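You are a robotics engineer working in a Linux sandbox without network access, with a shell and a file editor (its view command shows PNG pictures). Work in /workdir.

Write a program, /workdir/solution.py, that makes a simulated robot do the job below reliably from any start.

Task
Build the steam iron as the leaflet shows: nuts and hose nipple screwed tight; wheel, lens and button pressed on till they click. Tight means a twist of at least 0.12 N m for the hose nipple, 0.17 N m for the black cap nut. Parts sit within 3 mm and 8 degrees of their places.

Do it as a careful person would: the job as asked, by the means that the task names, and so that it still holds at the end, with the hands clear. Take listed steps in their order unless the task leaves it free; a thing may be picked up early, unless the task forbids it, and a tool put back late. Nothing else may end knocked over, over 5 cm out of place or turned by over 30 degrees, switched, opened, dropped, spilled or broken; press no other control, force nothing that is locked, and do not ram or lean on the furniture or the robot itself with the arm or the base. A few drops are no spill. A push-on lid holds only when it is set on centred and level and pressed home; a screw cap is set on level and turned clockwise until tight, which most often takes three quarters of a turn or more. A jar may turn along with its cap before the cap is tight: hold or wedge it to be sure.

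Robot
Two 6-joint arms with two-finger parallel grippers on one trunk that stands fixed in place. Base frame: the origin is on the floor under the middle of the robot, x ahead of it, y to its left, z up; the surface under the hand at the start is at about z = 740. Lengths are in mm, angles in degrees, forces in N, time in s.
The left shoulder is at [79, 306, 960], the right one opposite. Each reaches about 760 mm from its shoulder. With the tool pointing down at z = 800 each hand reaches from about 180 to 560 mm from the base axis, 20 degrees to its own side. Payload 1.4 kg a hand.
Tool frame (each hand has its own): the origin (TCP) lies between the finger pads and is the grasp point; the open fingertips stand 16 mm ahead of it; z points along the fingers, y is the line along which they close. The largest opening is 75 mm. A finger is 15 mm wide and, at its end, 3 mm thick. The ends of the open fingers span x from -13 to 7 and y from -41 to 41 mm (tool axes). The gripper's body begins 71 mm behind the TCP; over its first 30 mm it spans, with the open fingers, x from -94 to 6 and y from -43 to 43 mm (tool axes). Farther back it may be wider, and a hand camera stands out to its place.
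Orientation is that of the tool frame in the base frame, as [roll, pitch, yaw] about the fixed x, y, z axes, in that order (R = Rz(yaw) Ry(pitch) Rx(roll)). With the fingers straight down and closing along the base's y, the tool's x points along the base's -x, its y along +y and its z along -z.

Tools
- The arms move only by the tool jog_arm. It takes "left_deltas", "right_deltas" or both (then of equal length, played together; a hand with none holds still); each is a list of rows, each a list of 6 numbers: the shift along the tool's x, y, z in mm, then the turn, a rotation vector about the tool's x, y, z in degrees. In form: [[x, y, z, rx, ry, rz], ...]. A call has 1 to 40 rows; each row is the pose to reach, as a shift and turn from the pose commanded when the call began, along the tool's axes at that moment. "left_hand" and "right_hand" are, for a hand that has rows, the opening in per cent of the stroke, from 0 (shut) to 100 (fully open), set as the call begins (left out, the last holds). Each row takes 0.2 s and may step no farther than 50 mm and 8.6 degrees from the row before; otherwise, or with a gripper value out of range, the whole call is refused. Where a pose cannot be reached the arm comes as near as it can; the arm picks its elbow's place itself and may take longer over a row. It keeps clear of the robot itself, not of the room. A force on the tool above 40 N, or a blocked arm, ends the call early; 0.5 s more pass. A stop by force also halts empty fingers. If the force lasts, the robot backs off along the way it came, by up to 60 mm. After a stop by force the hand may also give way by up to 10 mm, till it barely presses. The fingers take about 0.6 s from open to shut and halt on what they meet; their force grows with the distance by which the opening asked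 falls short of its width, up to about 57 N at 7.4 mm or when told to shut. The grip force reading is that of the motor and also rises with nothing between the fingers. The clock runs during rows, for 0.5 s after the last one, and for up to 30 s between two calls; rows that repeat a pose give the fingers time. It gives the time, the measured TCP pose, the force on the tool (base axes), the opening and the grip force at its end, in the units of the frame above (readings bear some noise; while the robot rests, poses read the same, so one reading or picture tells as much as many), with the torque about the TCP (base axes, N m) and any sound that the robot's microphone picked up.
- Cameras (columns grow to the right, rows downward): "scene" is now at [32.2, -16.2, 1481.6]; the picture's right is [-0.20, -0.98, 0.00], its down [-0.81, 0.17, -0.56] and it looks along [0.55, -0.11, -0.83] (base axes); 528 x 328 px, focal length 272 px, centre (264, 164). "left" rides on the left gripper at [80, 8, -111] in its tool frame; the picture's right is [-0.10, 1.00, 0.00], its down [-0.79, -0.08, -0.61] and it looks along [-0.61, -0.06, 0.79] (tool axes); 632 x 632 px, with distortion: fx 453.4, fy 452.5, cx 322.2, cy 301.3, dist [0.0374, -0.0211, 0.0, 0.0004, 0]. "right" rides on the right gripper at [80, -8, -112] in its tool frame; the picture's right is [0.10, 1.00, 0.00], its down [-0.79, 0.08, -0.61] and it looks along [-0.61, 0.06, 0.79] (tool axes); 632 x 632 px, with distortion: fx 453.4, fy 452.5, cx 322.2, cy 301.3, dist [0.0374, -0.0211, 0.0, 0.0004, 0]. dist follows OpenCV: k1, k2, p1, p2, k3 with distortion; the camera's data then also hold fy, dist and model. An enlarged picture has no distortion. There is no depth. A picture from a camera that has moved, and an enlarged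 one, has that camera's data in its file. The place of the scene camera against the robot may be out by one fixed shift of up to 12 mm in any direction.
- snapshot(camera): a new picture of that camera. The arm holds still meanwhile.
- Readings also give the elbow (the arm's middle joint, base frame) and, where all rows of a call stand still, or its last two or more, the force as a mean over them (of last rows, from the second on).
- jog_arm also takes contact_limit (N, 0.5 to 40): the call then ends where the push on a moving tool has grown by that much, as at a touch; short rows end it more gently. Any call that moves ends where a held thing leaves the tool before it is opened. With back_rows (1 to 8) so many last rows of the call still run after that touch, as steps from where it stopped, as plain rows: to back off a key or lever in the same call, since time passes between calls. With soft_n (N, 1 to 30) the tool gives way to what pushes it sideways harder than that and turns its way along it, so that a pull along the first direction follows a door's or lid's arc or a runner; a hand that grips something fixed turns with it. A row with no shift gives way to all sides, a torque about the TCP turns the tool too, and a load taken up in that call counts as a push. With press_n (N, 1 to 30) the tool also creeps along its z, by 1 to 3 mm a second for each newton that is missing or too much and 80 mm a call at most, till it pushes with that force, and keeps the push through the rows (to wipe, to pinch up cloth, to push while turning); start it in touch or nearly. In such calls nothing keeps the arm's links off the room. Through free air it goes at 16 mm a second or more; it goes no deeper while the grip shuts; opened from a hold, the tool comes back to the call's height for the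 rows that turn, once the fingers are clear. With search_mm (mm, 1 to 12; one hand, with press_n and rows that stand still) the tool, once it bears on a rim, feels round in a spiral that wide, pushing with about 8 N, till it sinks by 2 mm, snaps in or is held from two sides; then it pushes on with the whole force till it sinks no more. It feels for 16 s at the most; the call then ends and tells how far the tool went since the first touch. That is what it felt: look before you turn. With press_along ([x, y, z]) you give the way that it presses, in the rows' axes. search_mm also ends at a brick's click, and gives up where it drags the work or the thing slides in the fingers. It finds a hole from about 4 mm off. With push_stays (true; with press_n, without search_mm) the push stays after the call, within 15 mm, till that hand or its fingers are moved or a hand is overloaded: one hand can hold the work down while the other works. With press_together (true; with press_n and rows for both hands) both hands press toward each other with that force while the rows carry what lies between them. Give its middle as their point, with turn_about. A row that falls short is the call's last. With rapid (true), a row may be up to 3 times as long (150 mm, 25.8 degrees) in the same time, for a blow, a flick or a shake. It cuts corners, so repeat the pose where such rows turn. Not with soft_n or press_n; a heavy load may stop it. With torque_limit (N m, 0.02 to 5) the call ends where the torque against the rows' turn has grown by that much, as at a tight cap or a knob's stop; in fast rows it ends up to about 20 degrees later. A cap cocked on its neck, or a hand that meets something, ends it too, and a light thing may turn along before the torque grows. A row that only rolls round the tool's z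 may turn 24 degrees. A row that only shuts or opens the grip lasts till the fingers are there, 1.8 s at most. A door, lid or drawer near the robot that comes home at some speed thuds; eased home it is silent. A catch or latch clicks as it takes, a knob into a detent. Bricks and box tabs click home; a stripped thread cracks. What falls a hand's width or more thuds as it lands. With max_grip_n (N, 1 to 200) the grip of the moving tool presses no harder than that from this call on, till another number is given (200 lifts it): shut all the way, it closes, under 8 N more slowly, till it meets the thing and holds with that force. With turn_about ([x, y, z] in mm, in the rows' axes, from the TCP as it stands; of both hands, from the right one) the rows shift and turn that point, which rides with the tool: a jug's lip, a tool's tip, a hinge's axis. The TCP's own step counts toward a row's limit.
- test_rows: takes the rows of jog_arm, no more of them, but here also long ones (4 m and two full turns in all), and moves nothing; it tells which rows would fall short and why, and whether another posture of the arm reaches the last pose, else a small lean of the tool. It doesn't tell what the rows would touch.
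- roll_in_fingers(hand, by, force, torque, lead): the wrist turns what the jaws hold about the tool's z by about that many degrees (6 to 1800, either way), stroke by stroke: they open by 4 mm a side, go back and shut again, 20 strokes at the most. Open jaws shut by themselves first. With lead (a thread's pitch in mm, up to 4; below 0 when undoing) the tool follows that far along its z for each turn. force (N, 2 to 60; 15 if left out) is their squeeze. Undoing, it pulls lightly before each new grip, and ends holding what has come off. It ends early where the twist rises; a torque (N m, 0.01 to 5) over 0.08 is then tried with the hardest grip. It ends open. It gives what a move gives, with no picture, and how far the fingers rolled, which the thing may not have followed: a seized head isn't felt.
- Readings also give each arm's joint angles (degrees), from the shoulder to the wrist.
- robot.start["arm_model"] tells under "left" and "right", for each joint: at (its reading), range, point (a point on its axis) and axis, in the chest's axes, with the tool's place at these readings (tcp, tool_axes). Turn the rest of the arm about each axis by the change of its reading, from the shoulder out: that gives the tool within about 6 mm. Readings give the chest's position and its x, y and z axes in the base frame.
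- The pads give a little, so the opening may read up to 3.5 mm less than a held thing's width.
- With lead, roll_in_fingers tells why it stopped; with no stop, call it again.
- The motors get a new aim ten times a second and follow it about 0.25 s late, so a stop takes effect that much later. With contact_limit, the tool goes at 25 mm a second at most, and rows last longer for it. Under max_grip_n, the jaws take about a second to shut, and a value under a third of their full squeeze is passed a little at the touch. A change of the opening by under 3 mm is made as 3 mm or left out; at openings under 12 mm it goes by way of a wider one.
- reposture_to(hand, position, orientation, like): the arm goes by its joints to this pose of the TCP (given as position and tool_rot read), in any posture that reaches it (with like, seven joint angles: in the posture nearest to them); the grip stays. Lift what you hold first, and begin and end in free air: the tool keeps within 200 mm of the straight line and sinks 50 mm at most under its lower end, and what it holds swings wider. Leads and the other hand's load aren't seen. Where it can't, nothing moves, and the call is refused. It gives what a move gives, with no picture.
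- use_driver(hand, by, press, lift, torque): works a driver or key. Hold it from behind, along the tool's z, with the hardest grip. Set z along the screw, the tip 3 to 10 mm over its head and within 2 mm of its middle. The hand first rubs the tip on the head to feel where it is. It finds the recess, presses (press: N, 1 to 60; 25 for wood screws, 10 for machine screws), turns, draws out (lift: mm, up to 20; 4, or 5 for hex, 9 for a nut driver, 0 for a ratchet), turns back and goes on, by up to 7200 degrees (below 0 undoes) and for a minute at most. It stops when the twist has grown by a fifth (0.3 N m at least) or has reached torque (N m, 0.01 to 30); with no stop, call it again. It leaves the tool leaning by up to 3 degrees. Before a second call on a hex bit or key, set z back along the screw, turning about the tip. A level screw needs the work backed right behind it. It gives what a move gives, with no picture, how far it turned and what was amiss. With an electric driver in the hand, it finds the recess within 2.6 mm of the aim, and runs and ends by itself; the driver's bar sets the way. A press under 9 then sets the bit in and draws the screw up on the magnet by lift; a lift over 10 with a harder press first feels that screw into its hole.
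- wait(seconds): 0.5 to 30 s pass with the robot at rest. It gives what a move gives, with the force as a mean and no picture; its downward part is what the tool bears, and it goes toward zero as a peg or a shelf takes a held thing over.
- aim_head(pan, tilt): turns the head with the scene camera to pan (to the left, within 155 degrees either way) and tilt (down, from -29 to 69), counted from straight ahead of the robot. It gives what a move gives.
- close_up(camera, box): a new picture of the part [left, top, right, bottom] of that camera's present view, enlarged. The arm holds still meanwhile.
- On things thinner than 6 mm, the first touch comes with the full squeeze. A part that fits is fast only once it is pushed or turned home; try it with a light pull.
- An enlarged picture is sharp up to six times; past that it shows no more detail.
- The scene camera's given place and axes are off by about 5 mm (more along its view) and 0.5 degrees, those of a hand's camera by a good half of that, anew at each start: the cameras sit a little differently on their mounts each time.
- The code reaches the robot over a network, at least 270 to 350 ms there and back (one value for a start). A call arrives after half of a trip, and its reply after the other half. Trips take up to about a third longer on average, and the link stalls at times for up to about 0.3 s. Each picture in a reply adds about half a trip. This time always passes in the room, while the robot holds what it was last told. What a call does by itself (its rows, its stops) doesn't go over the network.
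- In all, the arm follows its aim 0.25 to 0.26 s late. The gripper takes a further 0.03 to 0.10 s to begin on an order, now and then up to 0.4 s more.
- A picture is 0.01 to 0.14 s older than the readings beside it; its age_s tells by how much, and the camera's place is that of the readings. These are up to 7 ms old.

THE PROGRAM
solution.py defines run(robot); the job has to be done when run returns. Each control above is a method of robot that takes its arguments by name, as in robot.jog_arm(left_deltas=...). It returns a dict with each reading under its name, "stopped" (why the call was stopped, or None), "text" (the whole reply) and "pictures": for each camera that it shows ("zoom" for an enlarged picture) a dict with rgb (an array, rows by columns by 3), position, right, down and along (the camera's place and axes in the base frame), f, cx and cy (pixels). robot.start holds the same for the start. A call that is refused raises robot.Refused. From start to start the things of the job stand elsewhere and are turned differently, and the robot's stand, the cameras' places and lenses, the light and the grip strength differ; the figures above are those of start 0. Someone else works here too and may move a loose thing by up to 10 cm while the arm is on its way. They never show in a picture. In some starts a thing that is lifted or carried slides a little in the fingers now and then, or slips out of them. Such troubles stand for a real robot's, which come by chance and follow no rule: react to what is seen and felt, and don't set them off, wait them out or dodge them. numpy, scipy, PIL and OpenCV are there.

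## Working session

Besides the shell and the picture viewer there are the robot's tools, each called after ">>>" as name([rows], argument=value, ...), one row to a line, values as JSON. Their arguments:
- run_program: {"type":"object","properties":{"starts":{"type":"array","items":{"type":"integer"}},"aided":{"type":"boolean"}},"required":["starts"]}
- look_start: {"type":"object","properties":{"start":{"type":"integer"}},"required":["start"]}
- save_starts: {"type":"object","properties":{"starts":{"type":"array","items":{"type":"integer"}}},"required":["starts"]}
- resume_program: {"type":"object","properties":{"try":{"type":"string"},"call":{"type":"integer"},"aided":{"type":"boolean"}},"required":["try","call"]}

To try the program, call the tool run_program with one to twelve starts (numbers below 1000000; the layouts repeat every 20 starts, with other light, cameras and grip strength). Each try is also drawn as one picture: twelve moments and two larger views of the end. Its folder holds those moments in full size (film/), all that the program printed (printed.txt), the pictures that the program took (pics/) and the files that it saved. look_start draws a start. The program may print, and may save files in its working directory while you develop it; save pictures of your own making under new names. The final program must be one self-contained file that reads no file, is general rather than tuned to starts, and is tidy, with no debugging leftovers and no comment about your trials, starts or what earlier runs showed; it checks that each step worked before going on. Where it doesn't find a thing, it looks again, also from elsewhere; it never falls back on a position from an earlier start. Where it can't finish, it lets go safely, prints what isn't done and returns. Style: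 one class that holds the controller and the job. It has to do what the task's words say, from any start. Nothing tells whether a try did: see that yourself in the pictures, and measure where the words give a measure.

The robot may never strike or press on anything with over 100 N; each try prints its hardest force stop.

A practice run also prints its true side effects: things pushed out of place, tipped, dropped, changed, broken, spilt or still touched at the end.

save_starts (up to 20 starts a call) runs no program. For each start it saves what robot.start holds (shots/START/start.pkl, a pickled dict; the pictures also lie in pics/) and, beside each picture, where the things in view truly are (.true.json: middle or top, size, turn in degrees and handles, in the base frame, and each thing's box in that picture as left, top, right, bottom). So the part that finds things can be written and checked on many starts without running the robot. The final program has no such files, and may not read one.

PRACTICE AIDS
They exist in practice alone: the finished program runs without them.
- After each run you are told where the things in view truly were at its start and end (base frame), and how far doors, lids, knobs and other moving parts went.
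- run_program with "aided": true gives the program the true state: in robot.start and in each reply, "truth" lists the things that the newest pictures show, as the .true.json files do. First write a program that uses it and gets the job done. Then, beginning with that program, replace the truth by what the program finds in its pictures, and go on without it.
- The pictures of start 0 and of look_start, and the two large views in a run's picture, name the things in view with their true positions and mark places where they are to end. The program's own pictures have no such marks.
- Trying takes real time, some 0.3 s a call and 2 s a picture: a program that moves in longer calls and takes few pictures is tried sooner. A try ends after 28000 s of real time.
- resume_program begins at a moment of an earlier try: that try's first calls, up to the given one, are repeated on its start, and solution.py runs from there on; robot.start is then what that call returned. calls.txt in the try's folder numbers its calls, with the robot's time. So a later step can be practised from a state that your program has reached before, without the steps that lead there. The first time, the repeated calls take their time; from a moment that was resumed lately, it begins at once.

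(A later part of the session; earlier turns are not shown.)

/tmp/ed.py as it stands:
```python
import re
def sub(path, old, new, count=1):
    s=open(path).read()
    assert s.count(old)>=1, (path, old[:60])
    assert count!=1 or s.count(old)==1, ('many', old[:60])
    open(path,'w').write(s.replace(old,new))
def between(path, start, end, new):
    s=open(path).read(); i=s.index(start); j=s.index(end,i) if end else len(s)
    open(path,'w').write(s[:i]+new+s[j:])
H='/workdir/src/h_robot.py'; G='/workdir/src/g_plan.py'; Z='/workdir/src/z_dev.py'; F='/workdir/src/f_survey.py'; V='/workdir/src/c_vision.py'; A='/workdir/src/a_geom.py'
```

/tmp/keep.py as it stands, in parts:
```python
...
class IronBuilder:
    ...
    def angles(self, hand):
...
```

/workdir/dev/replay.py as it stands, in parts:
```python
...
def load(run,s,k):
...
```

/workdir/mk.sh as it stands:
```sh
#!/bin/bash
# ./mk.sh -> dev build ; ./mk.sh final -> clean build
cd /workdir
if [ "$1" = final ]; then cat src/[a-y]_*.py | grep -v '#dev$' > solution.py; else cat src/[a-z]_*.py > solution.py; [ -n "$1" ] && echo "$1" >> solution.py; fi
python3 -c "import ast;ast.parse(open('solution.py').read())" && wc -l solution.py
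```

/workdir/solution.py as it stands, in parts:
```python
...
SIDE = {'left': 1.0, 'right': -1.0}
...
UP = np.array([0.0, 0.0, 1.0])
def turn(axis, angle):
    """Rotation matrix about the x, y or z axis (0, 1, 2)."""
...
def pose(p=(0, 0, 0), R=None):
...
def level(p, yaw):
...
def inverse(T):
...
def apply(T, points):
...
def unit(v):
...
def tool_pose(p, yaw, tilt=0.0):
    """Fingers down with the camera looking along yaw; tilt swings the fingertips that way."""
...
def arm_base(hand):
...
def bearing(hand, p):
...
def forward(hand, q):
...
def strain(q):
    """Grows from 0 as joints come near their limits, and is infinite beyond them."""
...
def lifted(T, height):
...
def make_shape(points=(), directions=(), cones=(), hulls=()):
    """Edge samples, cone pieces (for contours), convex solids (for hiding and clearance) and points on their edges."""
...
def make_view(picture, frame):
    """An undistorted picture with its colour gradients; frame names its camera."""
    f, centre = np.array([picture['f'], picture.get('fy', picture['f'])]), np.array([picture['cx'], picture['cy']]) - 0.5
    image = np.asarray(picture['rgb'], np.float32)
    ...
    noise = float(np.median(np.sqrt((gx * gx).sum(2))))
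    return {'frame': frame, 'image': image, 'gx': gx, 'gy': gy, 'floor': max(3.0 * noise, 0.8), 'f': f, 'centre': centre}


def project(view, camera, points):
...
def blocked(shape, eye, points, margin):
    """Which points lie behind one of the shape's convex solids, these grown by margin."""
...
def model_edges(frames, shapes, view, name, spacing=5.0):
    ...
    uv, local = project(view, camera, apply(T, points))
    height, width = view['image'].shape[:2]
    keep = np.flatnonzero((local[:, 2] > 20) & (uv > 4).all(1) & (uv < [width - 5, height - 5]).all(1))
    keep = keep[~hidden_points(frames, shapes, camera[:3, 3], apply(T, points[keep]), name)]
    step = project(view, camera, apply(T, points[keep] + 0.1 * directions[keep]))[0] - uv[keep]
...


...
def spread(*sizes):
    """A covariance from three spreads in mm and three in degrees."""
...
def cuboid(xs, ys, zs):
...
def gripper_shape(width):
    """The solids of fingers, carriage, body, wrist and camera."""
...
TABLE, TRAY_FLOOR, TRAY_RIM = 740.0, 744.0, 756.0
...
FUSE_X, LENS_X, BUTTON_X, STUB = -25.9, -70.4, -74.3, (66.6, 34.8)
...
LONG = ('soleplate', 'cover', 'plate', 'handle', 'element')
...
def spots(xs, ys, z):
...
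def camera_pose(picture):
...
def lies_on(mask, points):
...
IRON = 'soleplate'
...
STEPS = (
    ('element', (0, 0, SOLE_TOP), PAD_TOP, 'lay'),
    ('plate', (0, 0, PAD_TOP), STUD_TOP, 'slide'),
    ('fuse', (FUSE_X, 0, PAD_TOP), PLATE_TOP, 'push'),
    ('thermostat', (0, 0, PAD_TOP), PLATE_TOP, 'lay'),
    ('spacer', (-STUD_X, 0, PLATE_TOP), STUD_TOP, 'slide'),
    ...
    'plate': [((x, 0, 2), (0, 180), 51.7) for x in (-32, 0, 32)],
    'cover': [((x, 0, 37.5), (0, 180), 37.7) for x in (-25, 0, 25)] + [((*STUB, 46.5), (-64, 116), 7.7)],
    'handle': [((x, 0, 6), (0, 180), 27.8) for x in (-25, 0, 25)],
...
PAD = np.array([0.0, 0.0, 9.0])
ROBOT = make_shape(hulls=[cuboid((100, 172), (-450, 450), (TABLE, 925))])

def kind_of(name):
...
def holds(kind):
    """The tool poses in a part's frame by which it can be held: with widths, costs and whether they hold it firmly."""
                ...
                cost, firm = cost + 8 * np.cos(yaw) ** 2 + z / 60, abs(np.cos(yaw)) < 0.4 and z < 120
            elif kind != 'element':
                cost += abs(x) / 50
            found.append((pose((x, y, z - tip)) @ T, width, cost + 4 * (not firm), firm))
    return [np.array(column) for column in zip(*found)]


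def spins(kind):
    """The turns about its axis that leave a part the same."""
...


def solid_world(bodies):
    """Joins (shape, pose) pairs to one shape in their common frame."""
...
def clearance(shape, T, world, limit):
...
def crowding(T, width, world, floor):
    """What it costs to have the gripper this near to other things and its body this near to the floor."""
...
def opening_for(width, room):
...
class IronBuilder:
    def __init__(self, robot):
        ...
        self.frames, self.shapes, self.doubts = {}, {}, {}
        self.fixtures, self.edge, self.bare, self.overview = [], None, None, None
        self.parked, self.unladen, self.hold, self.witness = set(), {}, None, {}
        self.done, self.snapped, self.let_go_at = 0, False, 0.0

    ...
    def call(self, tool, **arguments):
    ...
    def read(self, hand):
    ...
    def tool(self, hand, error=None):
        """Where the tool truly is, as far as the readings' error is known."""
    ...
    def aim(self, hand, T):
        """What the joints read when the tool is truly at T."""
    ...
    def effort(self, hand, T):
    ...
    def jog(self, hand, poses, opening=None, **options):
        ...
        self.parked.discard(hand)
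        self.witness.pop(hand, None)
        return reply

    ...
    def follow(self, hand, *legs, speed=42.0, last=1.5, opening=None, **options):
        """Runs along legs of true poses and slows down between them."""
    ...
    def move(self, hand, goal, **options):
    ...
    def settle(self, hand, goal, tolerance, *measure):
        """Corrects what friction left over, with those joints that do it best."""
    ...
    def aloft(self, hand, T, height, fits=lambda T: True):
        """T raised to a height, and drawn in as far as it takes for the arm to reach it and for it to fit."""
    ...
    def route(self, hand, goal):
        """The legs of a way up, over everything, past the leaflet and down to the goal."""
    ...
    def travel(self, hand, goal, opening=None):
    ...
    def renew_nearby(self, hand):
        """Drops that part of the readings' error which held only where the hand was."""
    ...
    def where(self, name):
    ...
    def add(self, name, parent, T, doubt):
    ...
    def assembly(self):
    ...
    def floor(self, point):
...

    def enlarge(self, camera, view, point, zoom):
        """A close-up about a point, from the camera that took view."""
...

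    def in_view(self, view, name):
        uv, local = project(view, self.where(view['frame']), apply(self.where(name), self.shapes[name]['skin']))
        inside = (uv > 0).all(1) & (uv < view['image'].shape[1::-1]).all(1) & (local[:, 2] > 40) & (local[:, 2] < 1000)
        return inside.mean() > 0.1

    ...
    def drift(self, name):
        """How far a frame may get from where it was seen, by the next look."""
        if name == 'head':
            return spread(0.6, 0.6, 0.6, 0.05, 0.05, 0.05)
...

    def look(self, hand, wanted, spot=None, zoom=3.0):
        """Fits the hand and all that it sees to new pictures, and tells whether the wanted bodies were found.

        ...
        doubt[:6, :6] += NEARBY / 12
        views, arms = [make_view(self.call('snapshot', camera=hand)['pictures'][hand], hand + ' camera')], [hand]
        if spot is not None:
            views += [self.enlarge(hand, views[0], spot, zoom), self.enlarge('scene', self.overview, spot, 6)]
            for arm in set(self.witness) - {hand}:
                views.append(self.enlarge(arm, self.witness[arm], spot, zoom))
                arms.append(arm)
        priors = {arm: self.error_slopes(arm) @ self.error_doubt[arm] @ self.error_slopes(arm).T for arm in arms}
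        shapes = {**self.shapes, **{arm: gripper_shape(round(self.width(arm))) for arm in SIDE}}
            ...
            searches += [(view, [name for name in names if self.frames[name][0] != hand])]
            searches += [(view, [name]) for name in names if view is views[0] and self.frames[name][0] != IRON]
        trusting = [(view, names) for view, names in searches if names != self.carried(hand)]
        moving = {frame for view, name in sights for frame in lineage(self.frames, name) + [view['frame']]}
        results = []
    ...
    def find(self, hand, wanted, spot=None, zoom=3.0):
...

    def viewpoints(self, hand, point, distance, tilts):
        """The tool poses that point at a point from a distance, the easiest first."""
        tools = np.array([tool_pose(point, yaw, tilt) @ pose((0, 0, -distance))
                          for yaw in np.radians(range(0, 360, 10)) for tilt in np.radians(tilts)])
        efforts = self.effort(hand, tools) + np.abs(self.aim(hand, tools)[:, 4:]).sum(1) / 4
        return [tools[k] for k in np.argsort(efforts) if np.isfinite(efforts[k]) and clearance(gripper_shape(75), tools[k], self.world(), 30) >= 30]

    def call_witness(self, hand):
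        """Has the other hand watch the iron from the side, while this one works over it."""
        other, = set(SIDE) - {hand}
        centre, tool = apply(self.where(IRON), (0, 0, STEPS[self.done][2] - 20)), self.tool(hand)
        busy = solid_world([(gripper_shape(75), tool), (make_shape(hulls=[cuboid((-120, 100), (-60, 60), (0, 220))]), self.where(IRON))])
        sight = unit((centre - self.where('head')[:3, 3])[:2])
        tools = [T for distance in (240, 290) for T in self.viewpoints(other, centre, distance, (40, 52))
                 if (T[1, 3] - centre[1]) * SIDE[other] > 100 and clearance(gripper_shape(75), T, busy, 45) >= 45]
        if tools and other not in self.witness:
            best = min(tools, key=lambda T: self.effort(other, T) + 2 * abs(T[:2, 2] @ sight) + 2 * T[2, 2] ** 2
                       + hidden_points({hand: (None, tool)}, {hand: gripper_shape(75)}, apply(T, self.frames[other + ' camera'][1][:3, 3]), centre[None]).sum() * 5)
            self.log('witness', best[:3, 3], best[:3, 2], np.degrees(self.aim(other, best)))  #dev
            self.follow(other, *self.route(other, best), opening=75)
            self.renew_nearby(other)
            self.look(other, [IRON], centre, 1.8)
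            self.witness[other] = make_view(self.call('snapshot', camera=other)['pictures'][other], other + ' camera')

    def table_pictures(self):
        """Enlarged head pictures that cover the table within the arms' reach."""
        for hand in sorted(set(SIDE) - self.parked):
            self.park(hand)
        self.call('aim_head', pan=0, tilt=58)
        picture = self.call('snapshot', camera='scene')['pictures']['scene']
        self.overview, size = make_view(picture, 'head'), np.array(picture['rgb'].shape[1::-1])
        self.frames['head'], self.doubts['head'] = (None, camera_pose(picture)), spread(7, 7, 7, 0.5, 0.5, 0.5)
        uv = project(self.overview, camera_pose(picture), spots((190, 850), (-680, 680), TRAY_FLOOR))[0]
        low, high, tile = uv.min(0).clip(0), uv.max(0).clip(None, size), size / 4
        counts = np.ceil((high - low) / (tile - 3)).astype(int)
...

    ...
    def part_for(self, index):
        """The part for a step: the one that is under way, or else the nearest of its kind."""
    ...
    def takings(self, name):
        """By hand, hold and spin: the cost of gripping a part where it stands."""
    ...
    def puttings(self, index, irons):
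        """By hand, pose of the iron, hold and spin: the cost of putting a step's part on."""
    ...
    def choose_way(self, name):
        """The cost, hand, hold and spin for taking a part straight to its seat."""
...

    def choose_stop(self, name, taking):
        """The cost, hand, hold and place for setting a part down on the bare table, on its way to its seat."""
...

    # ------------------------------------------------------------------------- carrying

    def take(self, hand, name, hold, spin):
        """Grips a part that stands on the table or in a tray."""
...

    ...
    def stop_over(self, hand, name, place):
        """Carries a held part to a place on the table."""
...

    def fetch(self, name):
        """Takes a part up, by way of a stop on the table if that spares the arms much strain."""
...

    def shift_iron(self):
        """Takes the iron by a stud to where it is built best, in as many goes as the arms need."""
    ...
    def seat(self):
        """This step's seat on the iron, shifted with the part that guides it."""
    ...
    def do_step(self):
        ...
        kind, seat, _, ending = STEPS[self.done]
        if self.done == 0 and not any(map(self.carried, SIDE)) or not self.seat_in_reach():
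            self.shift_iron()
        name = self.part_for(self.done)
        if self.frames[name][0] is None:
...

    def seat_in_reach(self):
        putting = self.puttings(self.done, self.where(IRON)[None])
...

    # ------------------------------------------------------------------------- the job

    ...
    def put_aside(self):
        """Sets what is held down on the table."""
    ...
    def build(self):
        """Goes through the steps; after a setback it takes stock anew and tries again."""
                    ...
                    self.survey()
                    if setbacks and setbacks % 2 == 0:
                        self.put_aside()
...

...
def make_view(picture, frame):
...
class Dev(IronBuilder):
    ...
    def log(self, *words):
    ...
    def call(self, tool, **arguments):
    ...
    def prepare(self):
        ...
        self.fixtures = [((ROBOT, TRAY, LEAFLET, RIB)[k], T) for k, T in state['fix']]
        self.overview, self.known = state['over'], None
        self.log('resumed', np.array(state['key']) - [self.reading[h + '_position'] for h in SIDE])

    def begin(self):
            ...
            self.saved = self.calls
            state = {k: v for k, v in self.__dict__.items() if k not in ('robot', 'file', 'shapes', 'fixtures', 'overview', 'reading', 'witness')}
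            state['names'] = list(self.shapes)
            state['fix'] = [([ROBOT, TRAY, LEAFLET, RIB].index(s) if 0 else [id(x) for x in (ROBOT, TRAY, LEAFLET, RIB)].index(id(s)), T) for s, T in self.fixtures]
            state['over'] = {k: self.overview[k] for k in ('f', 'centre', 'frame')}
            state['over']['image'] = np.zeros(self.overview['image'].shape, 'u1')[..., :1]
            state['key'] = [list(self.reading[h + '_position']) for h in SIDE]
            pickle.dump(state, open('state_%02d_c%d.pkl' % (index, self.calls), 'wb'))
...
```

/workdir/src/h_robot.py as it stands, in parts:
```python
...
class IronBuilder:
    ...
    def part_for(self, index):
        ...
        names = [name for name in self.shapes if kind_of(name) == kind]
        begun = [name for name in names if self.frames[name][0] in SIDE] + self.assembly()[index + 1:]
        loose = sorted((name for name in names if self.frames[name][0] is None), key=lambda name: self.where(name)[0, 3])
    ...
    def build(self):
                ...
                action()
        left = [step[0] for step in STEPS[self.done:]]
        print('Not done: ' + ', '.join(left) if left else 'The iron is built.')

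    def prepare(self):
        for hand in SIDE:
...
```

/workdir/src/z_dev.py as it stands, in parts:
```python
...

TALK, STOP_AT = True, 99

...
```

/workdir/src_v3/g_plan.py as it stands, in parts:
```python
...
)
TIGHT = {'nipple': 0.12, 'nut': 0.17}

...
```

```bash
cd /workdir && cat > /tmp/e2.py <<'P'
from ed import *
sub(V,"return {'frame': frame, 'image': image, 'gx': gx, 'gy': gy, 'floor': max(3.0 * noise, 0.8), 'f': f, 'centre': centre}",
"return {'frame': frame, 'image': image, 'gx': gx, 'gy': gy, 'floor': max(3.0 * noise, 0.8), 'f': f, 'centre': centre,\n            'size': np.array(image.shape[1::-1])}")
sub(V,'''    height, width = view['image'].shape[:2]
    keep = np.flatnonzero((local[:, 2] > 20) & (uv > 4).all(1) & (uv < [width - 5, height - 5]).all(1))
''','''    keep = np.flatnonzero((local[:, 2] > 20) & (uv > 4).all(1) & (uv < view['size'] - 5).all(1))
''')
between(H,"    def enlarge(self","    def in_view",'''    def snapshot(self, camera):
        picture = self.call('snapshot', camera=camera)['pictures'][camera]
        self.views[camera] = make_view(picture, camera + ' camera')
        return picture

    def enlarge(self, camera, point, zoom):
        """A close-up about a point."""
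        view, size = self.views[camera], self.views[camera]['size']
        corner = (project(view, self.where(view['frame']), point)[0] - size / zoom / 2).clip(0, size - size / zoom)
        reply = self.call('close_up', camera=camera, box=np.r_[corner, corner + size / zoom].round(1).tolist())
        return make_view(reply['pictures']['zoom'], view['frame'])

''')
sub(H,"(uv < view['image'].shape[1::-1]).all(1)","(uv < view['size']).all(1)")
sub(H,'''        views, arms = [make_view(self.call('snapshot', camera=hand)['pictures'][hand], hand + ' camera')], [hand]
        if spot is not None:
            views += [self.enlarge(hand, views[0], spot, zoom), self.enlarge('scene', self.overview, spot, 6)]
            for arm in set(self.witness) - {hand}:
                views.append(self.enlarge(arm, self.witness[arm], spot, zoom))
                arms.append(arm)
''','''        self.snapshot(hand)
        views, arms = [self.views[hand]], [hand]
        if spot is not None:
            arms += self.watching - {hand}
            views += [self.enlarge(arm, spot, zoom) for arm in arms] + [self.enlarge('scene', spot, 6)]
''')
sub(H,'''            searches += [(view, [name]) for name in names if view is views[0] and self.frames[name][0] != IRON]
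''','''            searches += [(view, [name]) for name in names if view is views[0] and self.frames[name][0] != IRON
                         or self.frames[name][0] == hand and kind_of(name) in LONG]
''')
sub(H,"self.parked, self.unladen, self.hold, self.witness = set(), {}, None, {}","self.parked, self.watching, self.unladen, self.hold = set(), set(), {}, None")
sub(H,"self.witness.pop(hand, None)","self.watching.discard(hand)")
sub(H,"self.fixtures, self.edge, self.bare, self.overview = [], None, None, None","self.fixtures, self.edge, self.bare, self.views = [], None, None, {}")
sub(H,"if name == 'head':","if name == 'scene camera':")
between(H,"    def viewpoints(self","    def table_pictures",'''    def viewpoints(self, hand, point, distance, tilts):
        """The tool poses that point at a point from a distance, the easiest first."""
        tools = np.array([tool_pose(point, yaw, tilt) @ pose((0, 0, -distance))
                          for yaw in np.radians(range(0, 360, 10)) for tilt in np.radians(tilts)])
        efforts, world = self.effort(hand, tools) + np.abs(self.aim(hand, tools)[:, 4:]).sum(1) / 4, self.world()
        return [tools[k] for k in np.argsort(efforts)
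                if np.isfinite(efforts[k]) and clearance(gripper_shape(75), tools[k], world, 30) >= 30]

    def call_witness(self, hand):
        """Has the other hand watch the iron from the side, while this one works over it."""
        other, = set(SIDE) - {hand}
        centre, gripper = apply(self.where(IRON), (0, 0, STEPS[self.done][2] - 20)), gripper_shape(75)
        busy = solid_world([(gripper, self.tool(hand)), (WORKROOM, self.where(IRON))])
        head_ray = unit((centre - self.where('scene camera')[:3, 3])[:2])

        def cost(T):
            eye = apply(T, self.frames[other + ' camera'][1][:3, 3])
            hidden = blocked(gripper, apply(inverse(self.tool(hand)), eye), apply(inverse(self.tool(hand)), [centre]), 10)
            return self.effort(other, T) + 2 * abs(T[:2, 2] @ head_ray) + 2 * T[2, 2] ** 2 + 5 * hidden[0]

        tools = [T for distance in (240, 290) for T in self.viewpoints(other, centre, distance, (40, 52))
                 if (T[1, 3] - centre[1]) * SIDE[other] > 100 and clearance(gripper, T, busy, 45) >= 45]
        if tools and other not in self.watching:
            self.log('witness', min(tools, key=cost)[:3, 2:].T, np.degrees(self.aim(other, min(tools, key=cost))))  #dev
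            self.follow(other, *self.route(other, min(tools, key=cost)), opening=75)
            self.renew_nearby(other)
            if self.look(other, [IRON], centre, 1.8):
                self.watching.add(other)

''')
sub(H,'''        picture = self.call('snapshot', camera='scene')['pictures']['scene']
        self.overview, size = make_view(picture, 'head'), np.array(picture['rgb'].shape[1::-1])
        self.frames['head'], self.doubts['head'] = (None, camera_pose(picture)), spread(7, 7, 7, 0.5, 0.5, 0.5)
        uv = project(self.overview, camera_pose(picture), spots((190, 850), (-680, 680), TRAY_FLOOR))[0]
''','''        head, size = camera_pose(self.snapshot('scene')), self.views['scene']['size']
        self.frames['scene camera'], self.doubts['scene camera'] = (None, head), spread(7, 7, 7, 0.5, 0.5, 0.5)
        uv = project(self.views['scene'], head, spots((190, 850), (-680, 680), TRAY_FLOOR))[0]
''')
sub(G,'''ROBOT = make_shape(''','''WORKROOM = make_shape(hulls=[cuboid((-120, 100), (-60, 60), (0, 220))])
ROBOT = make_shape(''')
sub(G,"[((*STUB, 46.5), (-64, 116), 7.7)]","[((*STUB, 46.5), (-78, -64, -50, 102, 116, 130), 7.7)]")
sub(G,'''            elif kind != 'element':
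''','''            elif not firm:
                cost += 12 * abs(np.sin(yaw - np.radians(116)))
            elif kind != 'element':
''')
sub(G,"cost + 4 * (not firm), firm))","cost + 4 * (not firm) + 1.3 * (kind == 'cover' and not firm), firm))")
sub(G," + 1.3 * (kind == 'cover' and not firm)","")
sub(G,'''def spins(kind):''','''# The hold by which the element's loop points straight ahead, and where a part lies when the loop draws it.
RAKE = np.abs(holds('element')[0][:, 0, 2] + np.sin(np.radians(44))).argmin()
LOOP_X, LOOP_SLACK = -40.5, 11.3


def spins(kind):''')
between(H,"    def choose_stop(self","    # ------------------------------------------------------------------------- carrying",'''    def choose_stop(self, name, taking, putting=None):
        """The cost, hand, hold and place for setting a part down on the bare table, on its way to its seat.

        taking and putting give, by hand and hold, what the ways to this stop and from it cost at their other ends.
        """
        kind, shape, now = kind_of(name), self.shapes[name], self.where(name)
        (grips, widths, costs, _), world = holds(kind), self.world([name])
        putting = putting or {hand: cost[0].min(1) for hand, cost in self.puttings(self.done, self.where(IRON)[None]).items()}
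        places = [level((x, y, self.floor((x, y, 0))), yaw) for x in range(240, 620, 30) for y in range(-630, 631, 30)
                  for yaw in np.radians(range(0, 360, 20) if kind in LONG else [0])]
        places = [T for T in places if lies_on(self.bare, apply(T, shape['skin'][::5])) and clearance(shape, T, world, 22) >= 22]
        places = np.reshape(places, (-1, 1, 4, 4)) @ spins(kind)
        tools = places[:, None] @ grips[:, None]
        efforts = {hand: self.effort(hand, tools) + self.effort(hand, lifted(tools, 50)) for hand in SIDE}
        onward = np.min([efforts[hand] + (costs + putting[hand])[:, None] for hand in SIDE], 0)
        best = (np.inf,)
        for hand in SIDE:
            arrival = efforts[hand] + taking[hand][:, None]
            totals = arrival.min((1, 2)) + onward.min((1, 2)) + np.linalg.norm(places[:, 0, :2, 3] - now[:2, 3], axis=1) / 300
            for k in np.argsort(totals):
                if totals[k] < best[0]:
                    (hold, spin), _ = both = [np.unravel_index(cost[k].argmin(), cost[k].shape) for cost in (arrival, onward)]
                    room = sum(crowding(tools[k][way], opening_for(widths[way[0]], 5.5), world, TABLE) for way in both)
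                    best = min(best, (totals[k] + room, hand, hold, places[k, spin]), key=lambda way: way[0])
        return best

''')
between(H,"    def fetch(self","    def shift_iron",'''    def relay(self, name, limit=np.inf, putting=None):
        """Moves a loose part to a better place on the table if that costs less than limit; tells whether it did."""
        taking = self.takings(name)
        way = self.choose_stop(name, {hand: taking[hand].min(1) for hand in SIDE}, putting)
        self.log('stop', *way[:3], way[-1][:2, 3] if len(way) > 1 else '')  #dev
        if way[0] < limit:
            _, hand, hold, place = way
            self.take(hand, name, hold, taking[hand][hold].argmin())
            self.stop_over(hand, name, place)
        return way[0] < limit

    def fetch(self, name):
        """Takes a part up, by way of a stop on the table if that spares the arms much strain."""
        for stops in range(3):
            cost, hand, hold, spin = self.choose_way(name)
            self.log('way', name, cost, hand, hold, spin)  #dev
            if cost < 9 or stops == 2 or not self.relay(name, cost - 4):
                break
        if not np.isfinite(cost):
            raise RuntimeError('the %s cannot be brought to its seat' % kind_of(name))
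        self.take(hand, name, hold, spin)

    def rake(self, hand, name):
        """Draws a part that stands too far off nearer, in the loop of the element."""
        hook, inward = self.part_for(0), bearing(hand, self.where(name)[:3, 3]) + np.pi
        if not np.isfinite(self.takings(hook)[hand][RAKE, 0]):
            costs = np.where(np.arange(len(holds('element')[0])) == RAKE, 0, np.inf)
            if not self.relay(hook, putting={arm: costs if arm == hand else costs + np.inf for arm in SIDE}):
                raise RuntimeError('there is no room to take the element as a rake')
        self.take(hand, hook, RAKE, 0)
        world = self.world([name])

        def loop_at(shift, pitch, height=6.0):
            T = level(self.where(name)[:3, 3] + shift + UP * height, inward) @ pose(R=turn(1, -np.radians(pitch))) @ pose((-LOOP_X, 0, 0))
            lift = next((z for z in range(0, 10, 2) if clearance(self.shapes[hook], lifted(T, z), world, 0) >= 0), 10)
            return lifted(T, lift) @ inverse(self.frames[hook][1])

        draws = [turn(2, inward + angle)[:, 0] * length for angle in np.radians(range(-30, 31, 10)) for length in range(10, 81, 4)]
        draws = [draw for draw in draws if all(clearance(self.shapes[name], pose(share * draw) @ self.where(name), world, 2) >= 2
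                                               for share in np.linspace(0.1, 1, 10))]
        draw = min(draws, key=lambda draw: np.linalg.norm(self.where(name)[:3, 3] + draw - arm_base(hand)), default=None)
        if draw is None:
            raise RuntimeError('there is no room to draw the %s nearer' % kind_of(name))
        short = 4 * turn(2, inward)[:, 0]
        pitch = next((pitch for pitch in (10, 8, 6, 4) if self.aim(hand, loop_at(short, pitch))[2] > np.radians(50)), 2)
        self.log('rake', draw, pitch)  #dev
        self.travel(hand, loop_at(short, pitch, 75))
        for height in (75, 58):
            self.settle(hand, loop_at(short, pitch, height), 2.5, apply(self.frames[hook][1], (LOOP_X, 0, 0)))
            self.find(hand, [name, hook], self.where(name)[:3, 3] + UP * 30, 1.8)
        for height in (58, 27):
            self.move(hand, loop_at(short, pitch, height), speed=8.0)
            self.settle(hand, loop_at(short, pitch, height), 2.0, apply(self.frames[hook][1], (LOOP_X, 0, 0)))
        self.move(hand, loop_at(short, pitch), speed=5.0, learn=False)
        self.move(hand, loop_at(draw + LOOP_SLACK * unit(draw), 12), speed=5.0, learn=False)
        self.move(hand, loop_at(draw, 12), speed=5.0, learn=False)
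        self.move(hand, loop_at(draw, 12, 65), speed=8.0)
        self.add(name, None, pose(draw) @ self.where(name), spread(6, 6, 0, 0, 0, 0))
        self.put_aside()

    def gather(self):
        """Brings the thermostat within easy reach, while the element is still at hand as a rake."""
        name = self.part_for([step[0] for step in STEPS].index('thermostat'))
        for _ in range(4):
            place = self.where(name)[:3, 3]
            hand = min(SIDE, key=lambda hand: np.linalg.norm(place - arm_base(hand)))
            if np.linalg.norm((place - arm_base(hand))[:2]) < 675:
                return
            self.travel(hand, self.aloft(hand, tool_pose(place, bearing(hand, place), np.radians(35)), TABLE + 110), 30)
            self.find(hand, [name])
            if not self.relay(name):
                self.rake(hand, name)

''')
sub(H,'''        if self.done == 0 and not any(map(self.carried, SIDE)) or not self.seat_in_reach():
            self.shift_iron()
''','''        if not any(map(self.carried, SIDE)) and len(self.assembly()) == self.done + 1:
            if self.done == 0:
                self.gather()
            if self.done == 0 or not np.isfinite(list(self.puttings(self.done, self.where(IRON)[None]).values())).any():
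                self.shift_iron()
''')
between(H,"    def seat_in_reach(self):","    # ------------------------------------------------------------------------- the job","")
sub(H,"                    if setbacks and setbacks % 2 == 0:","                    if setbacks and (setbacks % 2 == 0 or self.done == 0):")
sub(Z,"'overview', 'reading', 'witness')","'views', 'reading')")
sub(Z,'''            state['over'] = {k: self.overview[k] for k in ('f', 'centre', 'frame')}
            state['over']['image'] = np.zeros(self.overview['image'].shape, 'u1')[..., :1]
''','''            state['views'] = {c: {k: v[k] for k in ('f', 'centre', 'frame', 'size')} for c, v in self.views.items()}
''')
sub(Z,"self.overview, self.known = state['over'], None","self.known = None")
P
cd /tmp && python3 e2.py && cd /workdir && ./mk.sh && grep -n "overview\|'head'" solution.py; cat dev/lib.py | head -30
```

```text
2085 solution.py
import sys,glob,pickle,json,time
sys.path.insert(0,'/workdir/dev')
for f in sorted(glob.glob('/workdir/src/[a-g]_*.py')): exec(compile(open(f).read(),f,'exec'),globals())
from mont import mont
np.set_printoptions(precision=2,suppress=True,linewidth=200)
def cam_pose(p):
    U,_,V=np.linalg.svd(np.c_[p['right'],p['down'],p['along']]); return pose(p['position'],U@V)
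def read_pose(r,h): return pose(r[h+'_position'],Rotation.from_euler('xyz',r[h+'_tool_rot'],degrees=True).as_matrix())
def undist(p):
    if 'dist' not in p: return p
    K=np.array([[p['f'],0,p['cx']-.5],[0,p['fy'],p['cy']-.5],[0,0,1]]); q=dict(p); q['rgb']=cv2.undistort(p['rgb'],K,np.array(p['dist'])); del q['dist']; return q
def draw(frames,shapes,view,names,gamma=.7,spacing=5):
    im=(255*(np.clip(view['image'],0,255)/255)**gamma).astype('u1')
    for n in names:
        e=model_edges(frames,shapes,view,n,spacing)
        if not len(e[0]): continue
        uv,nr,_,_=edge_geometry(frames,view,n,*e); o,c=edge_candidates(view,uv,nr,3); ok=((np.abs(o)<1.5)*c).max(1)>0.05
        for (u,v),k in zip(uv,ok): cv2.circle(im,(int(round(u*16)),int(round(v*16))),14,(0,255,0) if k else (255,0,255),-1,cv2.LINE_AA,4)
    return im
```

```bash
cd /workdir && cat > /tmp/e3.py <<'P'
from ed import *
sub(H,'''        self.add(name, None, pose(draw) @ self.where(name), spread(6, 6, 0, 0, 0, 0))
        self.put_aside()
''','''        self.add(name, None, pose(draw) @ self.where(name), spread(6, 6, 0, 0, 0, 0))
        self.find(hand, [name], self.where(name)[:3, 3] + UP * 30, 1.8)
        self.put_aside()
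''')
P
cd /tmp && python3 e3.py && cd /workdir && ./mk.sh && cat > dev/mock.py <<'P'
# kinematic dry run of the whole job on saved survey maps
import sys,pickle,glob,time,os; sys.path.insert(0,'/workdir'); os.chdir('/tmp')
import solution as S, numpy as np
class R:
    class Refused(Exception): pass
class Mock(S.IronBuilder):
    w={'left':75.,'right':75.}; n=0; surveyed=False
    def log(s,*a):
        if a[0] in ('way','stop','shift','rake','witness','SETBACK','near'): print('  ',*[np.round(x,1).tolist() if isinstance(x,(float,np.ndarray)) else x for x in a],flush=True)
    def begin(s): pass
    def prepare(s):
        for h in S.SIDE: s.frames[h]=(None,s.tool(h)); s.frames[h+' camera']=(h,S.inverse(s.read(h))@S.camera_pose(s.robot.start['pictures'][h]))
        s.frames['scene camera']=(None,S.camera_pose(s.robot.start['pictures']['scene']))
    def table_pictures(s): return s.pics
    def survey(s):
        if not s.surveyed: s.surveyed=True; super().survey()
    def drive(s,hand,goals,opening=None,**k):
        q=np.array(goals); world=s.world()
        if len(q)>12:
            room=min(min([S.clearance(S.gripper_shape(20),S.forward(hand,a),world,20)]) for a in q)
            if room<8: s.log('near',hand,len(q),float(room))
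        s.angles[hand]=goals[-1]; s.parked.discard(hand); s.watching.discard(hand)
        if opening is not None: s.w[hand]=opening
        return {'stopped':None,hand+'_ft_torque':[0,0,1.]}
    def width(s,hand): return s.w[hand]
    def take(s,hand,name,hold,spin): s.want=S.holds(S.kind_of(name))[1][hold]; super().take(hand,name,hold,spin)
    def set_fingers(s,hand,o): s.w[hand]=max(o,s.want)
    def look(s,*a):
        for h in S.SIDE: s.frames[h]=(None,s.tool(h))
        return True
    def push(s,*a,**k): s.snapped=True
    def tighten(s,name):
        h=super().tighten(name); s.frames[name]=(S.IRON,S.pose(S.STEPS[s.done][1])); return h
for f in sorted(glob.glob('/workdir/runs/007_start*/data.pkl')):
    k=int(f.split('start')[1].split('/')[0])
    if str(k) not in sys.argv[1:]: continue
    r=R(); r.start=pickle.load(open(f'/workdir/shots/{k}/start.pkl','rb')); j=Mock(r)
    for h in S.SIDE: j.error_doubt[h]*=.01
    j.pics=[p for n,p in pickle.load(open(f,'rb'))[0].items() if n!='full']; print('==',k); t=time.time(); j.build(); print('cpu',time.time()-t)
P
(timeout 560 python3 dev/mock.py 6 > /tmp/m6.txt 2>&1 & timeout 560 python3 dev/mock.py 13 > /tmp/m13.txt 2>&1; wait); cat /tmp/m6.txt /tmp/m13.txt | cut -c1-200
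```

```text
2086 solution.py
== 6
Traceback (most recent call last):
  File "/workdir/dev/mock.py", line 39, in <module>
    j.pics=[p for n,p in pickle.load(open(f,'rb'))[0].items() if n!='full']; print('==',k); t=time.time(); j.build(); print('cpu',time.time()-t)
                                                                                                           ~~~~~~~^^
  File "/workdir/solution.py", line 1925, in build
    self.free_hands()
    ~~~~~~~~~~~~~~~^^
  File "/workdir/solution.py", line 1906, in free_hands
    self.open_fingers(hand, opening_for(self.width(hand), 4))
    ~~~~~~~~~~~~~~~~~^^^^^^^^^^^^^^^^^^^^^^^^^^^^^^^^^^^^^^^^
  File "/workdir/solution.py", line 1196, in open_fingers
    self.relax(hand)
    ~~~~~~~~~~^^^^^^
  File "/workdir/solution.py", line 1192, in relax
    self.drive(hand, [self.angles[hand]])
    ~~~~~~~~~~^^^^^^^^^^^^^^^^^^^^^^^^^^^
  File "/workdir/dev/mock.py", line 18, in drive
    q=np.array(goals); world=s.world()
                             ~~~~~~~^^
  File "/workdir/solution.py", line 1218, in world
    return solid_world(self.fixtures + [(shape, self.where(name)) for name, shape in self.shapes.items()
  File "/workdir/solution.py", line 898, in solid_world
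    return {'skin': np.vstack([apply(T, shape['skin']) for shape, T in bodies]), 'solids': solids}
                    ~~~~~~~~~^^^^^^^^^^^^^^^^^^^^^^^^^^^^^^^^^^^^^^^^^^^^^^^^^^
ValueError: need at least one array to concatenate
== 13
Traceback (most recent call last):
  File "/workdir/dev/mock.py", line 39, in <module>
    j.pics=[p for n,p in pickle.load(open(f,'rb'))[0].items() if n!='full']; print('==',k); t=time.time(); j.build(); print('cpu',time.time()-t)
                                                                                                           ~~~~~~~^^
  File "/workdir/solution.py", line 1925, in build
    self.free_hands()
    ~~~~~~~~~~~~~~~^^
  File "/workdir/solution.py", line 1906, in free_hands
    self.open_fingers(hand, opening_for(self.width(hand), 4))
    ~~~~~~~~~~~~~~~~~^^^^^^^^^^^^^^^^^^^^^^^^^^^^^^^^^^^^^^^^
  File "/workdir/solution.py", line 1196, in open_fingers
    self.relax(hand)
    ~~~~~~~~~~^^^^^^
  File "/workdir/solution.py", line 1192, in relax
    self.drive(hand, [self.angles[hand]])
    ~~~~~~~~~~^^^^^^^^^^^^^^^^^^^^^^^^^^^
  File "/workdir/dev/mock.py", line 18, in drive
    q=np.array(goals); world=s.world()
                             ~~~~~~~^^
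  File "/workdir/solution.py", line 1218, in world
    return solid_world(self.fixtures + [(shape, self.where(name)) for name, shape in self.shapes.items()
  File "/workdir/solution.py", line 898, in solid_world
    return {'skin': np.vstack([apply(T, shape['skin']) for shape, T in bodies]), 'solids': solids}
                    ~~~~~~~~~^^^^^^^^^^^^^^^^^^^^^^^^^^^^^^^^^^^^^^^^^^^^^^^^^^
ValueError: need at least one array to concatenate
```

```bash
cd /workdir && sed -i "s/self.fixtures, self.edge, self.bare, self.views = \[\], None, None, {}/self.fixtures, self.edge, self.bare, self.views = [(ROBOT, np.eye(4))], None, None, {}/" src/h_robot.py && ./mk.sh && (timeout 560 python3 dev/mock.py 6 > /tmp/m6.txt 2>&1 & timeout 560 python3 dev/mock.py 13 > /tmp/m13.txt 2>&1; wait); cat /tmp/m6.txt /tmp/m13.txt | cut -c1-200
```

```text
2086 solution.py
== 6
Traceback (most recent call last):
  File "/workdir/dev/mock.py", line 39, in <module>
    j.pics=[p for n,p in pickle.load(open(f,'rb'))[0].items() if n!='full']; print('==',k); t=time.time(); j.build(); print('cpu',time.time()-t)
                                                                                                           ~~~~~~~^^
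  File "/workdir/solution.py", line 1925, in build
    self.free_hands()
    ~~~~~~~~~~~~~~~^^
  File "/workdir/solution.py", line 1906, in free_hands
    self.open_fingers(hand, opening_for(self.width(hand), 4))
    ~~~~~~~~~~~~~~~~~^^^^^^^^^^^^^^^^^^^^^^^^^^^^^^^^^^^^^^^^
  File "/workdir/solution.py", line 1197, in open_fingers
    self.set_fingers(hand, opening)
    ~~~~~~~~~~~~~~~~^^^^^^^^^^^^^^^
  File "/workdir/dev/mock.py", line 27, in set_fingers
    def set_fingers(s,hand,o): s.w[hand]=max(o,s.want)
                                               ^^^^^^
AttributeError: 'Mock' object has no attribute 'want'
== 13
Traceback (most recent call last):
  File "/workdir/dev/mock.py", line 39, in <module>
    j.pics=[p for n,p in pickle.load(open(f,'rb'))[0].items() if n!='full']; print('==',k); t=time.time(); j.build(); print('cpu',time.time()-t)
                                                                                                           ~~~~~~~^^
  File "/workdir/solution.py", line 1925, in build
    self.free_hands()
    ~~~~~~~~~~~~~~~^^
  File "/workdir/solution.py", line 1906, in free_hands
    self.open_fingers(hand, opening_for(self.width(hand), 4))
    ~~~~~~~~~~~~~~~~~^^^^^^^^^^^^^^^^^^^^^^^^^^^^^^^^^^^^^^^^
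  File "/workdir/solution.py", line 1197, in open_fingers
    self.set_fingers(hand, opening)
    ~~~~~~~~~~~~~~~~^^^^^^^^^^^^^^^
  File "/workdir/dev/mock.py", line 27, in set_fingers
    def set_fingers(s,hand,o): s.w[hand]=max(o,s.want)
                                               ^^^^^^
AttributeError: 'Mock' object has no attribute 'want'
```

```bash
cd /workdir && sed -i "s/n=0; surveyed=False/n=0; surveyed=False; want=0/" dev/mock.py && (timeout 560 python3 dev/mock.py 6 > /tmp/m6.txt 2>&1 & timeout 560 python3 dev/mock.py 13 > /tmp/m13.txt 2>&1; wait); cat /tmp/m6.txt /tmp/m13.txt | cut -c1-200
```

```text
== 6
Traceback (most recent call last):
  File "/workdir/dev/mock.py", line 39, in <module>
    j.pics=[p for n,p in pickle.load(open(f,'rb'))[0].items() if n!='full']; print('==',k); t=time.time(); j.build(); print('cpu',time.time()-t)
                                                                                                           ~~~~~~~^^
  File "/workdir/solution.py", line 1932, in build
    self.do_step()
    ~~~~~~~~~~~~^^
  File "/workdir/solution.py", line 1872, in do_step
    self.gather()
    ~~~~~~~~~~~^^
  File "/workdir/solution.py", line 1632, in gather
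    if not self.relay(name):
           ~~~~~~~~~~^^^^^^
  File "/workdir/solution.py", line 1564, in relay
    way = self.choose_stop(name, {hand: taking[hand].min(1) for hand in SIDE}, putting)
  File "/workdir/solution.py", line 1498, in choose_stop
    onward = np.min([efforts[hand] + (costs + putting[hand])[:, None] for hand in SIDE], 0)
                                      ~~~~~~^~~~~~~~~~~~~~~
ValueError: operands could not be broadcast together with shapes (16,) (32,) 
== 13
Traceback (most recent call last):
  File "/workdir/dev/mock.py", line 39, in <module>
    j.pics=[p for n,p in pickle.load(open(f,'rb'))[0].items() if n!='full']; print('==',k); t=time.time(); j.build(); print('cpu',time.time()-t)
                                                                                                           ~~~~~~~^^
  File "/workdir/solution.py", line 1932, in build
    self.do_step()
    ~~~~~~~~~~~~^^
  File "/workdir/solution.py", line 1872, in do_step
    self.gather()
    ~~~~~~~~~~~^^
  File "/workdir/solution.py", line 1632, in gather
    if not self.relay(name):
           ~~~~~~~~~~^^^^^^
  File "/workdir/solution.py", line 1564, in relay
    way = self.choose_stop(name, {hand: taking[hand].min(1) for hand in SIDE}, putting)
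  File "/workdir/solution.py", line 1498, in choose_stop
    onward = np.min([efforts[hand] + (costs + putting[hand])[:, None] for hand in SIDE], 0)
                                      ~~~~~~^~~~~~~~~~~~~~~
ValueError: operands could not be broadcast together with shapes (16,) (32,) 
```

```bash
cd /workdir && cat > /tmp/e4.py <<'P'
from ed import *
sub(H,'''        putting = putting or {hand: cost[0].min(1) for hand, cost in self.puttings(self.done, self.where(IRON)[None]).items()}
''','''        index = max(self.done, KINDS.index(kind))
        putting = putting or {hand: cost[0].min(1) for hand, cost in self.puttings(index, self.where(IRON)[None]).items()}
''')
sub(H,"self.part_for([step[0] for step in STEPS].index('thermostat'))","self.part_for(KINDS.index('thermostat'))")
sub(G,"TIGHT = {","KINDS = [step[0] for step in STEPS]\nTIGHT = {")
sub(H,"left = [step[0] for step in STEPS[self.done:]]","left = KINDS[self.done:]")
sub(H,'''            if self.done == 0:
                self.gather()
            if self.done == 0 or not np.isfinite(list(self.puttings(self.done, self.where(IRON)[None]).values())).any():
                self.shift_iron()
''','''            if self.done == 0 or not np.isfinite(list(self.puttings(self.done, self.where(IRON)[None]).values())).any():
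                self.shift_iron()
            if self.done == 0:
                self.gather()
''')
sub(H,"begun = [name for name in names if self.frames[name][0] in SIDE] + self.assembly()[index + 1:]","begun = [name for name in names if self.frames[name][0] in SIDE or name in self.assembly()[index + 1:]]")
P
cd /tmp && python3 e4.py && cd /workdir && ./mk.sh && (timeout 560 python3 dev/mock.py 6 > /tmp/m6.txt 2>&1 & timeout 560 python3 dev/mock.py 13 > /tmp/m13.txt 2>&1; wait); cat /tmp/m6.txt /tmp/m13.txt | cut -c1-200
```

```text
2088 solution.py
== 6
   shift 5.7 right 654 30
   stop inf 
   stop 15.4 left 5 [540.0, 450.0]
   rake [-52.8, 39.6, 0.0] 2
   stop 11.7 left 15 [390.0, 60.0]
   way element 0 5.1 right 0 0
   way plate 1 5.5 left 40 0
   near left 19 3.9
   way fuse 2 7.1 left 6 2
   way thermostat 3 1.7 right 10 23
   way spacer 5 2.6 left 1 2
   near left 20 3.5
   way spacer 4 4.7 left 4 3
   near left 18 7.1
   way cover 6 inf left 0 0
   stop 22.2 right 93 [480.0, -630.0]
   way cover 6 3.3 right 7 0
   witness [[-0.0, -0.8, -0.6], [427.6, 109.3, 976.4]] [-13.3, 19.0, 90.6, 54.0, 50.1, 69.0]
   near right 18 5.9
   way wheel 7 1.8 left 3 21
   way lens 8 1.4 left 2 23
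   way nipple 9 2.5 right 1 18
   near right 23 -0.1
   near right 14 -0.1
Traceback (most recent call last):
  File "/workdir/dev/mock.py", line 39, in <module>
    j.pics=[p for n,p in pickle.load(open(f,'rb'))[0].items() if n!='full']; print('==',k); t=time.time(); j.build(); print('cpu',time.time()-t)
                                                                                                           ~~~~~~~^^
  File "/workdir/solution.py", line 1934, in build
    self.do_step()
    ~~~~~~~~~~~~^^
  File "/workdir/solution.py", line 1886, in do_step
    hand = self.tighten(name)
  File "/workdir/dev/mock.py", line 33, in tighten
    h=super().tighten(name); s.frames[name]=(S.IRON,S.pose(S.STEPS[s.done][1])); return h
  File "/workdir/solution.py", line 1830, in tighten
    self.log('stroke', kind, 7.5 * len(yaws), 'h', self.height(name), np.array(twists) + WRIST_DRAG, 'lag', np.degrees(stage[-1] - self.angles[hand])[5], 'w', self.width(hand), reply[hand + '_gripper_
                                                                                                                                                                                 ~~~~~^^^^^^^^^^^^^^^^^^
KeyError: 'right_gripper_force'
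== 13
   shift 6.4 right 54 30
   stop 11.9 left 15 [510.0, 510.0]
   way element 0 inf left 0 0
   stop 4.7 left 3 [540.0, 30.0]
   way element 0 2.3 right 0 0
   near right 13 7.8
   way plate 1 2.9 left 20 0
   near left 17 5.2
   way fuse 2 0.7 left 0 4
   way thermostat 3 1.7 left 10 19
   way spacer 4 0.6 left 1 2
   near left 22 4.1
   way spacer 5 0.9 left 1 2
   near left 21 5.9
   way cover 6 inf left 0 0
   stop 10.5 right 70 [510.0, -480.0]
   way cover 6 2.2 right 21 0
   witness [[-0.0, -0.8, -0.6], [370.2, 189.4, 976.4]] [-1.2, 8.4, 103.2, 66.9, 52.0, 88.0]
   near right 17 5.5
   way wheel 7 0.5 left 2 21
   way lens 8 0.8 left 0 23
   way nipple 9 0.3 right 0 3
   near right 17 -0.1
Traceback (most recent call last):
  File "/workdir/dev/mock.py", line 39, in <module>
    j.pics=[p for n,p in pickle.load(open(f,'rb'))[0].items() if n!='full']; print('==',k); t=time.time(); j.build(); print('cpu',time.time()-t)
                                                                                                           ~~~~~~~^^
  File "/workdir/solution.py", line 1934, in build
    self.do_step()
    ~~~~~~~~~~~~^^
  File "/workdir/solution.py", line 1886, in do_step
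    hand = self.tighten(name)
  File "/workdir/dev/mock.py", line 33, in tighten
    h=super().tighten(name); s.frames[name]=(S.IRON,S.pose(S.STEPS[s.done][1])); return h
  File "/workdir/solution.py", line 1830, in tighten
    self.log('stroke', kind, 7.5 * len(yaws), 'h', self.height(name), np.array(twists) + WRIST_DRAG, 'lag', np.degrees(stage[-1] - self.angles[hand])[5], 'w', self.width(hand), reply[hand + '_gripper_
                                                                                                                                                                                 ~~~~~^^^^^^^^^^^^^^^^^^
KeyError: 'right_gripper_force'
```

```bash
cd /workdir && sed -i "s/hand+'_ft_torque':\[0,0,1.\]}/hand+'_ft_torque':[0,0,1.],hand+'_gripper_force':1}/" dev/mock.py && python3 - <<'P'
import sys; sys.path.insert(0,'/tmp')
from ed import *
sub(H,"self.log('rake', draw, pitch)  #dev","self.log('rake', self.where(name)[:3, 3], draw, pitch, [(p, round(np.degrees(self.aim(hand, loop_at(short, p))[2])), round(apply(loop_at(short, p) @ self.frames[hook][1], (-68, 0, 4))[2] - TABLE)) for p in (2, 4, 6, 8, 10)], round(apply(loop_at(draw + LOOP_SLACK * unit(draw), 12) @ self.frames[hook][1], (-68, 0, 4))[2] - TABLE))  #dev")
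P
./mk.sh && (timeout 560 python3 dev/mock.py 6 > /tmp/m6.txt 2>&1 & timeout 560 python3 dev/mock.py 0 > /tmp/m13.txt 2>&1; wait); grep -v "way\|near" /tmp/m6.txt /tmp/m13.txt -h | cut -c1-200
```

```text
2088 solution.py
== 6
   shift 5.7 right 654 30
   stop inf 
   stop 15.4 left 5 [540.0, 450.0]
   rake [802.3, 211.1, 740.0] [-52.8, 39.6, 0.0] 2 [(2, 56, 19), (4, 50, 16), (6, 43, 13), (8, 33, 10), (10, 14, 7)] 14
   stop 11.7 left 15 [390.0, 60.0]
   stop 22.2 right 93 [480.0, -630.0]
   witness [[-0.0, -0.8, -0.6], [427.6, 109.3, 976.4]] [-13.3, 19.0, 90.6, 54.0, 50.1, 69.0]
The iron is built.
cpu 30.314096927642822
== 0
   shift 4.5 right 582 30
   stop 5.2 left 4 [540.0, 0.0]
   stop 10.1 right 26 [510.0, -180.0]
   witness [[-0.0, -0.8, -0.6], [369.2, 128.9, 976.4]] [-12.2, 6.0, 106.4, 52.4, 50.4, 70.6]
The iron is built.
cpu 28.39532995223999
```

```bash
cd /workdir && python3 - <<'P'
import sys; sys.path.insert(0,'/tmp')
from ed import *
sub(H,"loop_at(short, pitch))[2] > np.radians(50))","loop_at(short, pitch))[2] > np.radians(42))")
sub(Z,'''    def prepare(self):''','''    def fetch(self, name):
        if FLAT and self.done == 14 and int(self.robot.start['left_position'][0]) % 2 == 0 and not getattr(self, 'flat', 0):
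            self.flat = 1
            self.log('FLAT TEST')
            self.relay(name)
        return super().fetch(name)

    def prepare(self):''')
sub(Z,"TALK, STOP_AT = True, 99","TALK, STOP_AT, FLAT = True, 99, False")
P
./mk.sh "FLAT=True"
```

```text
2096 solution.py
```

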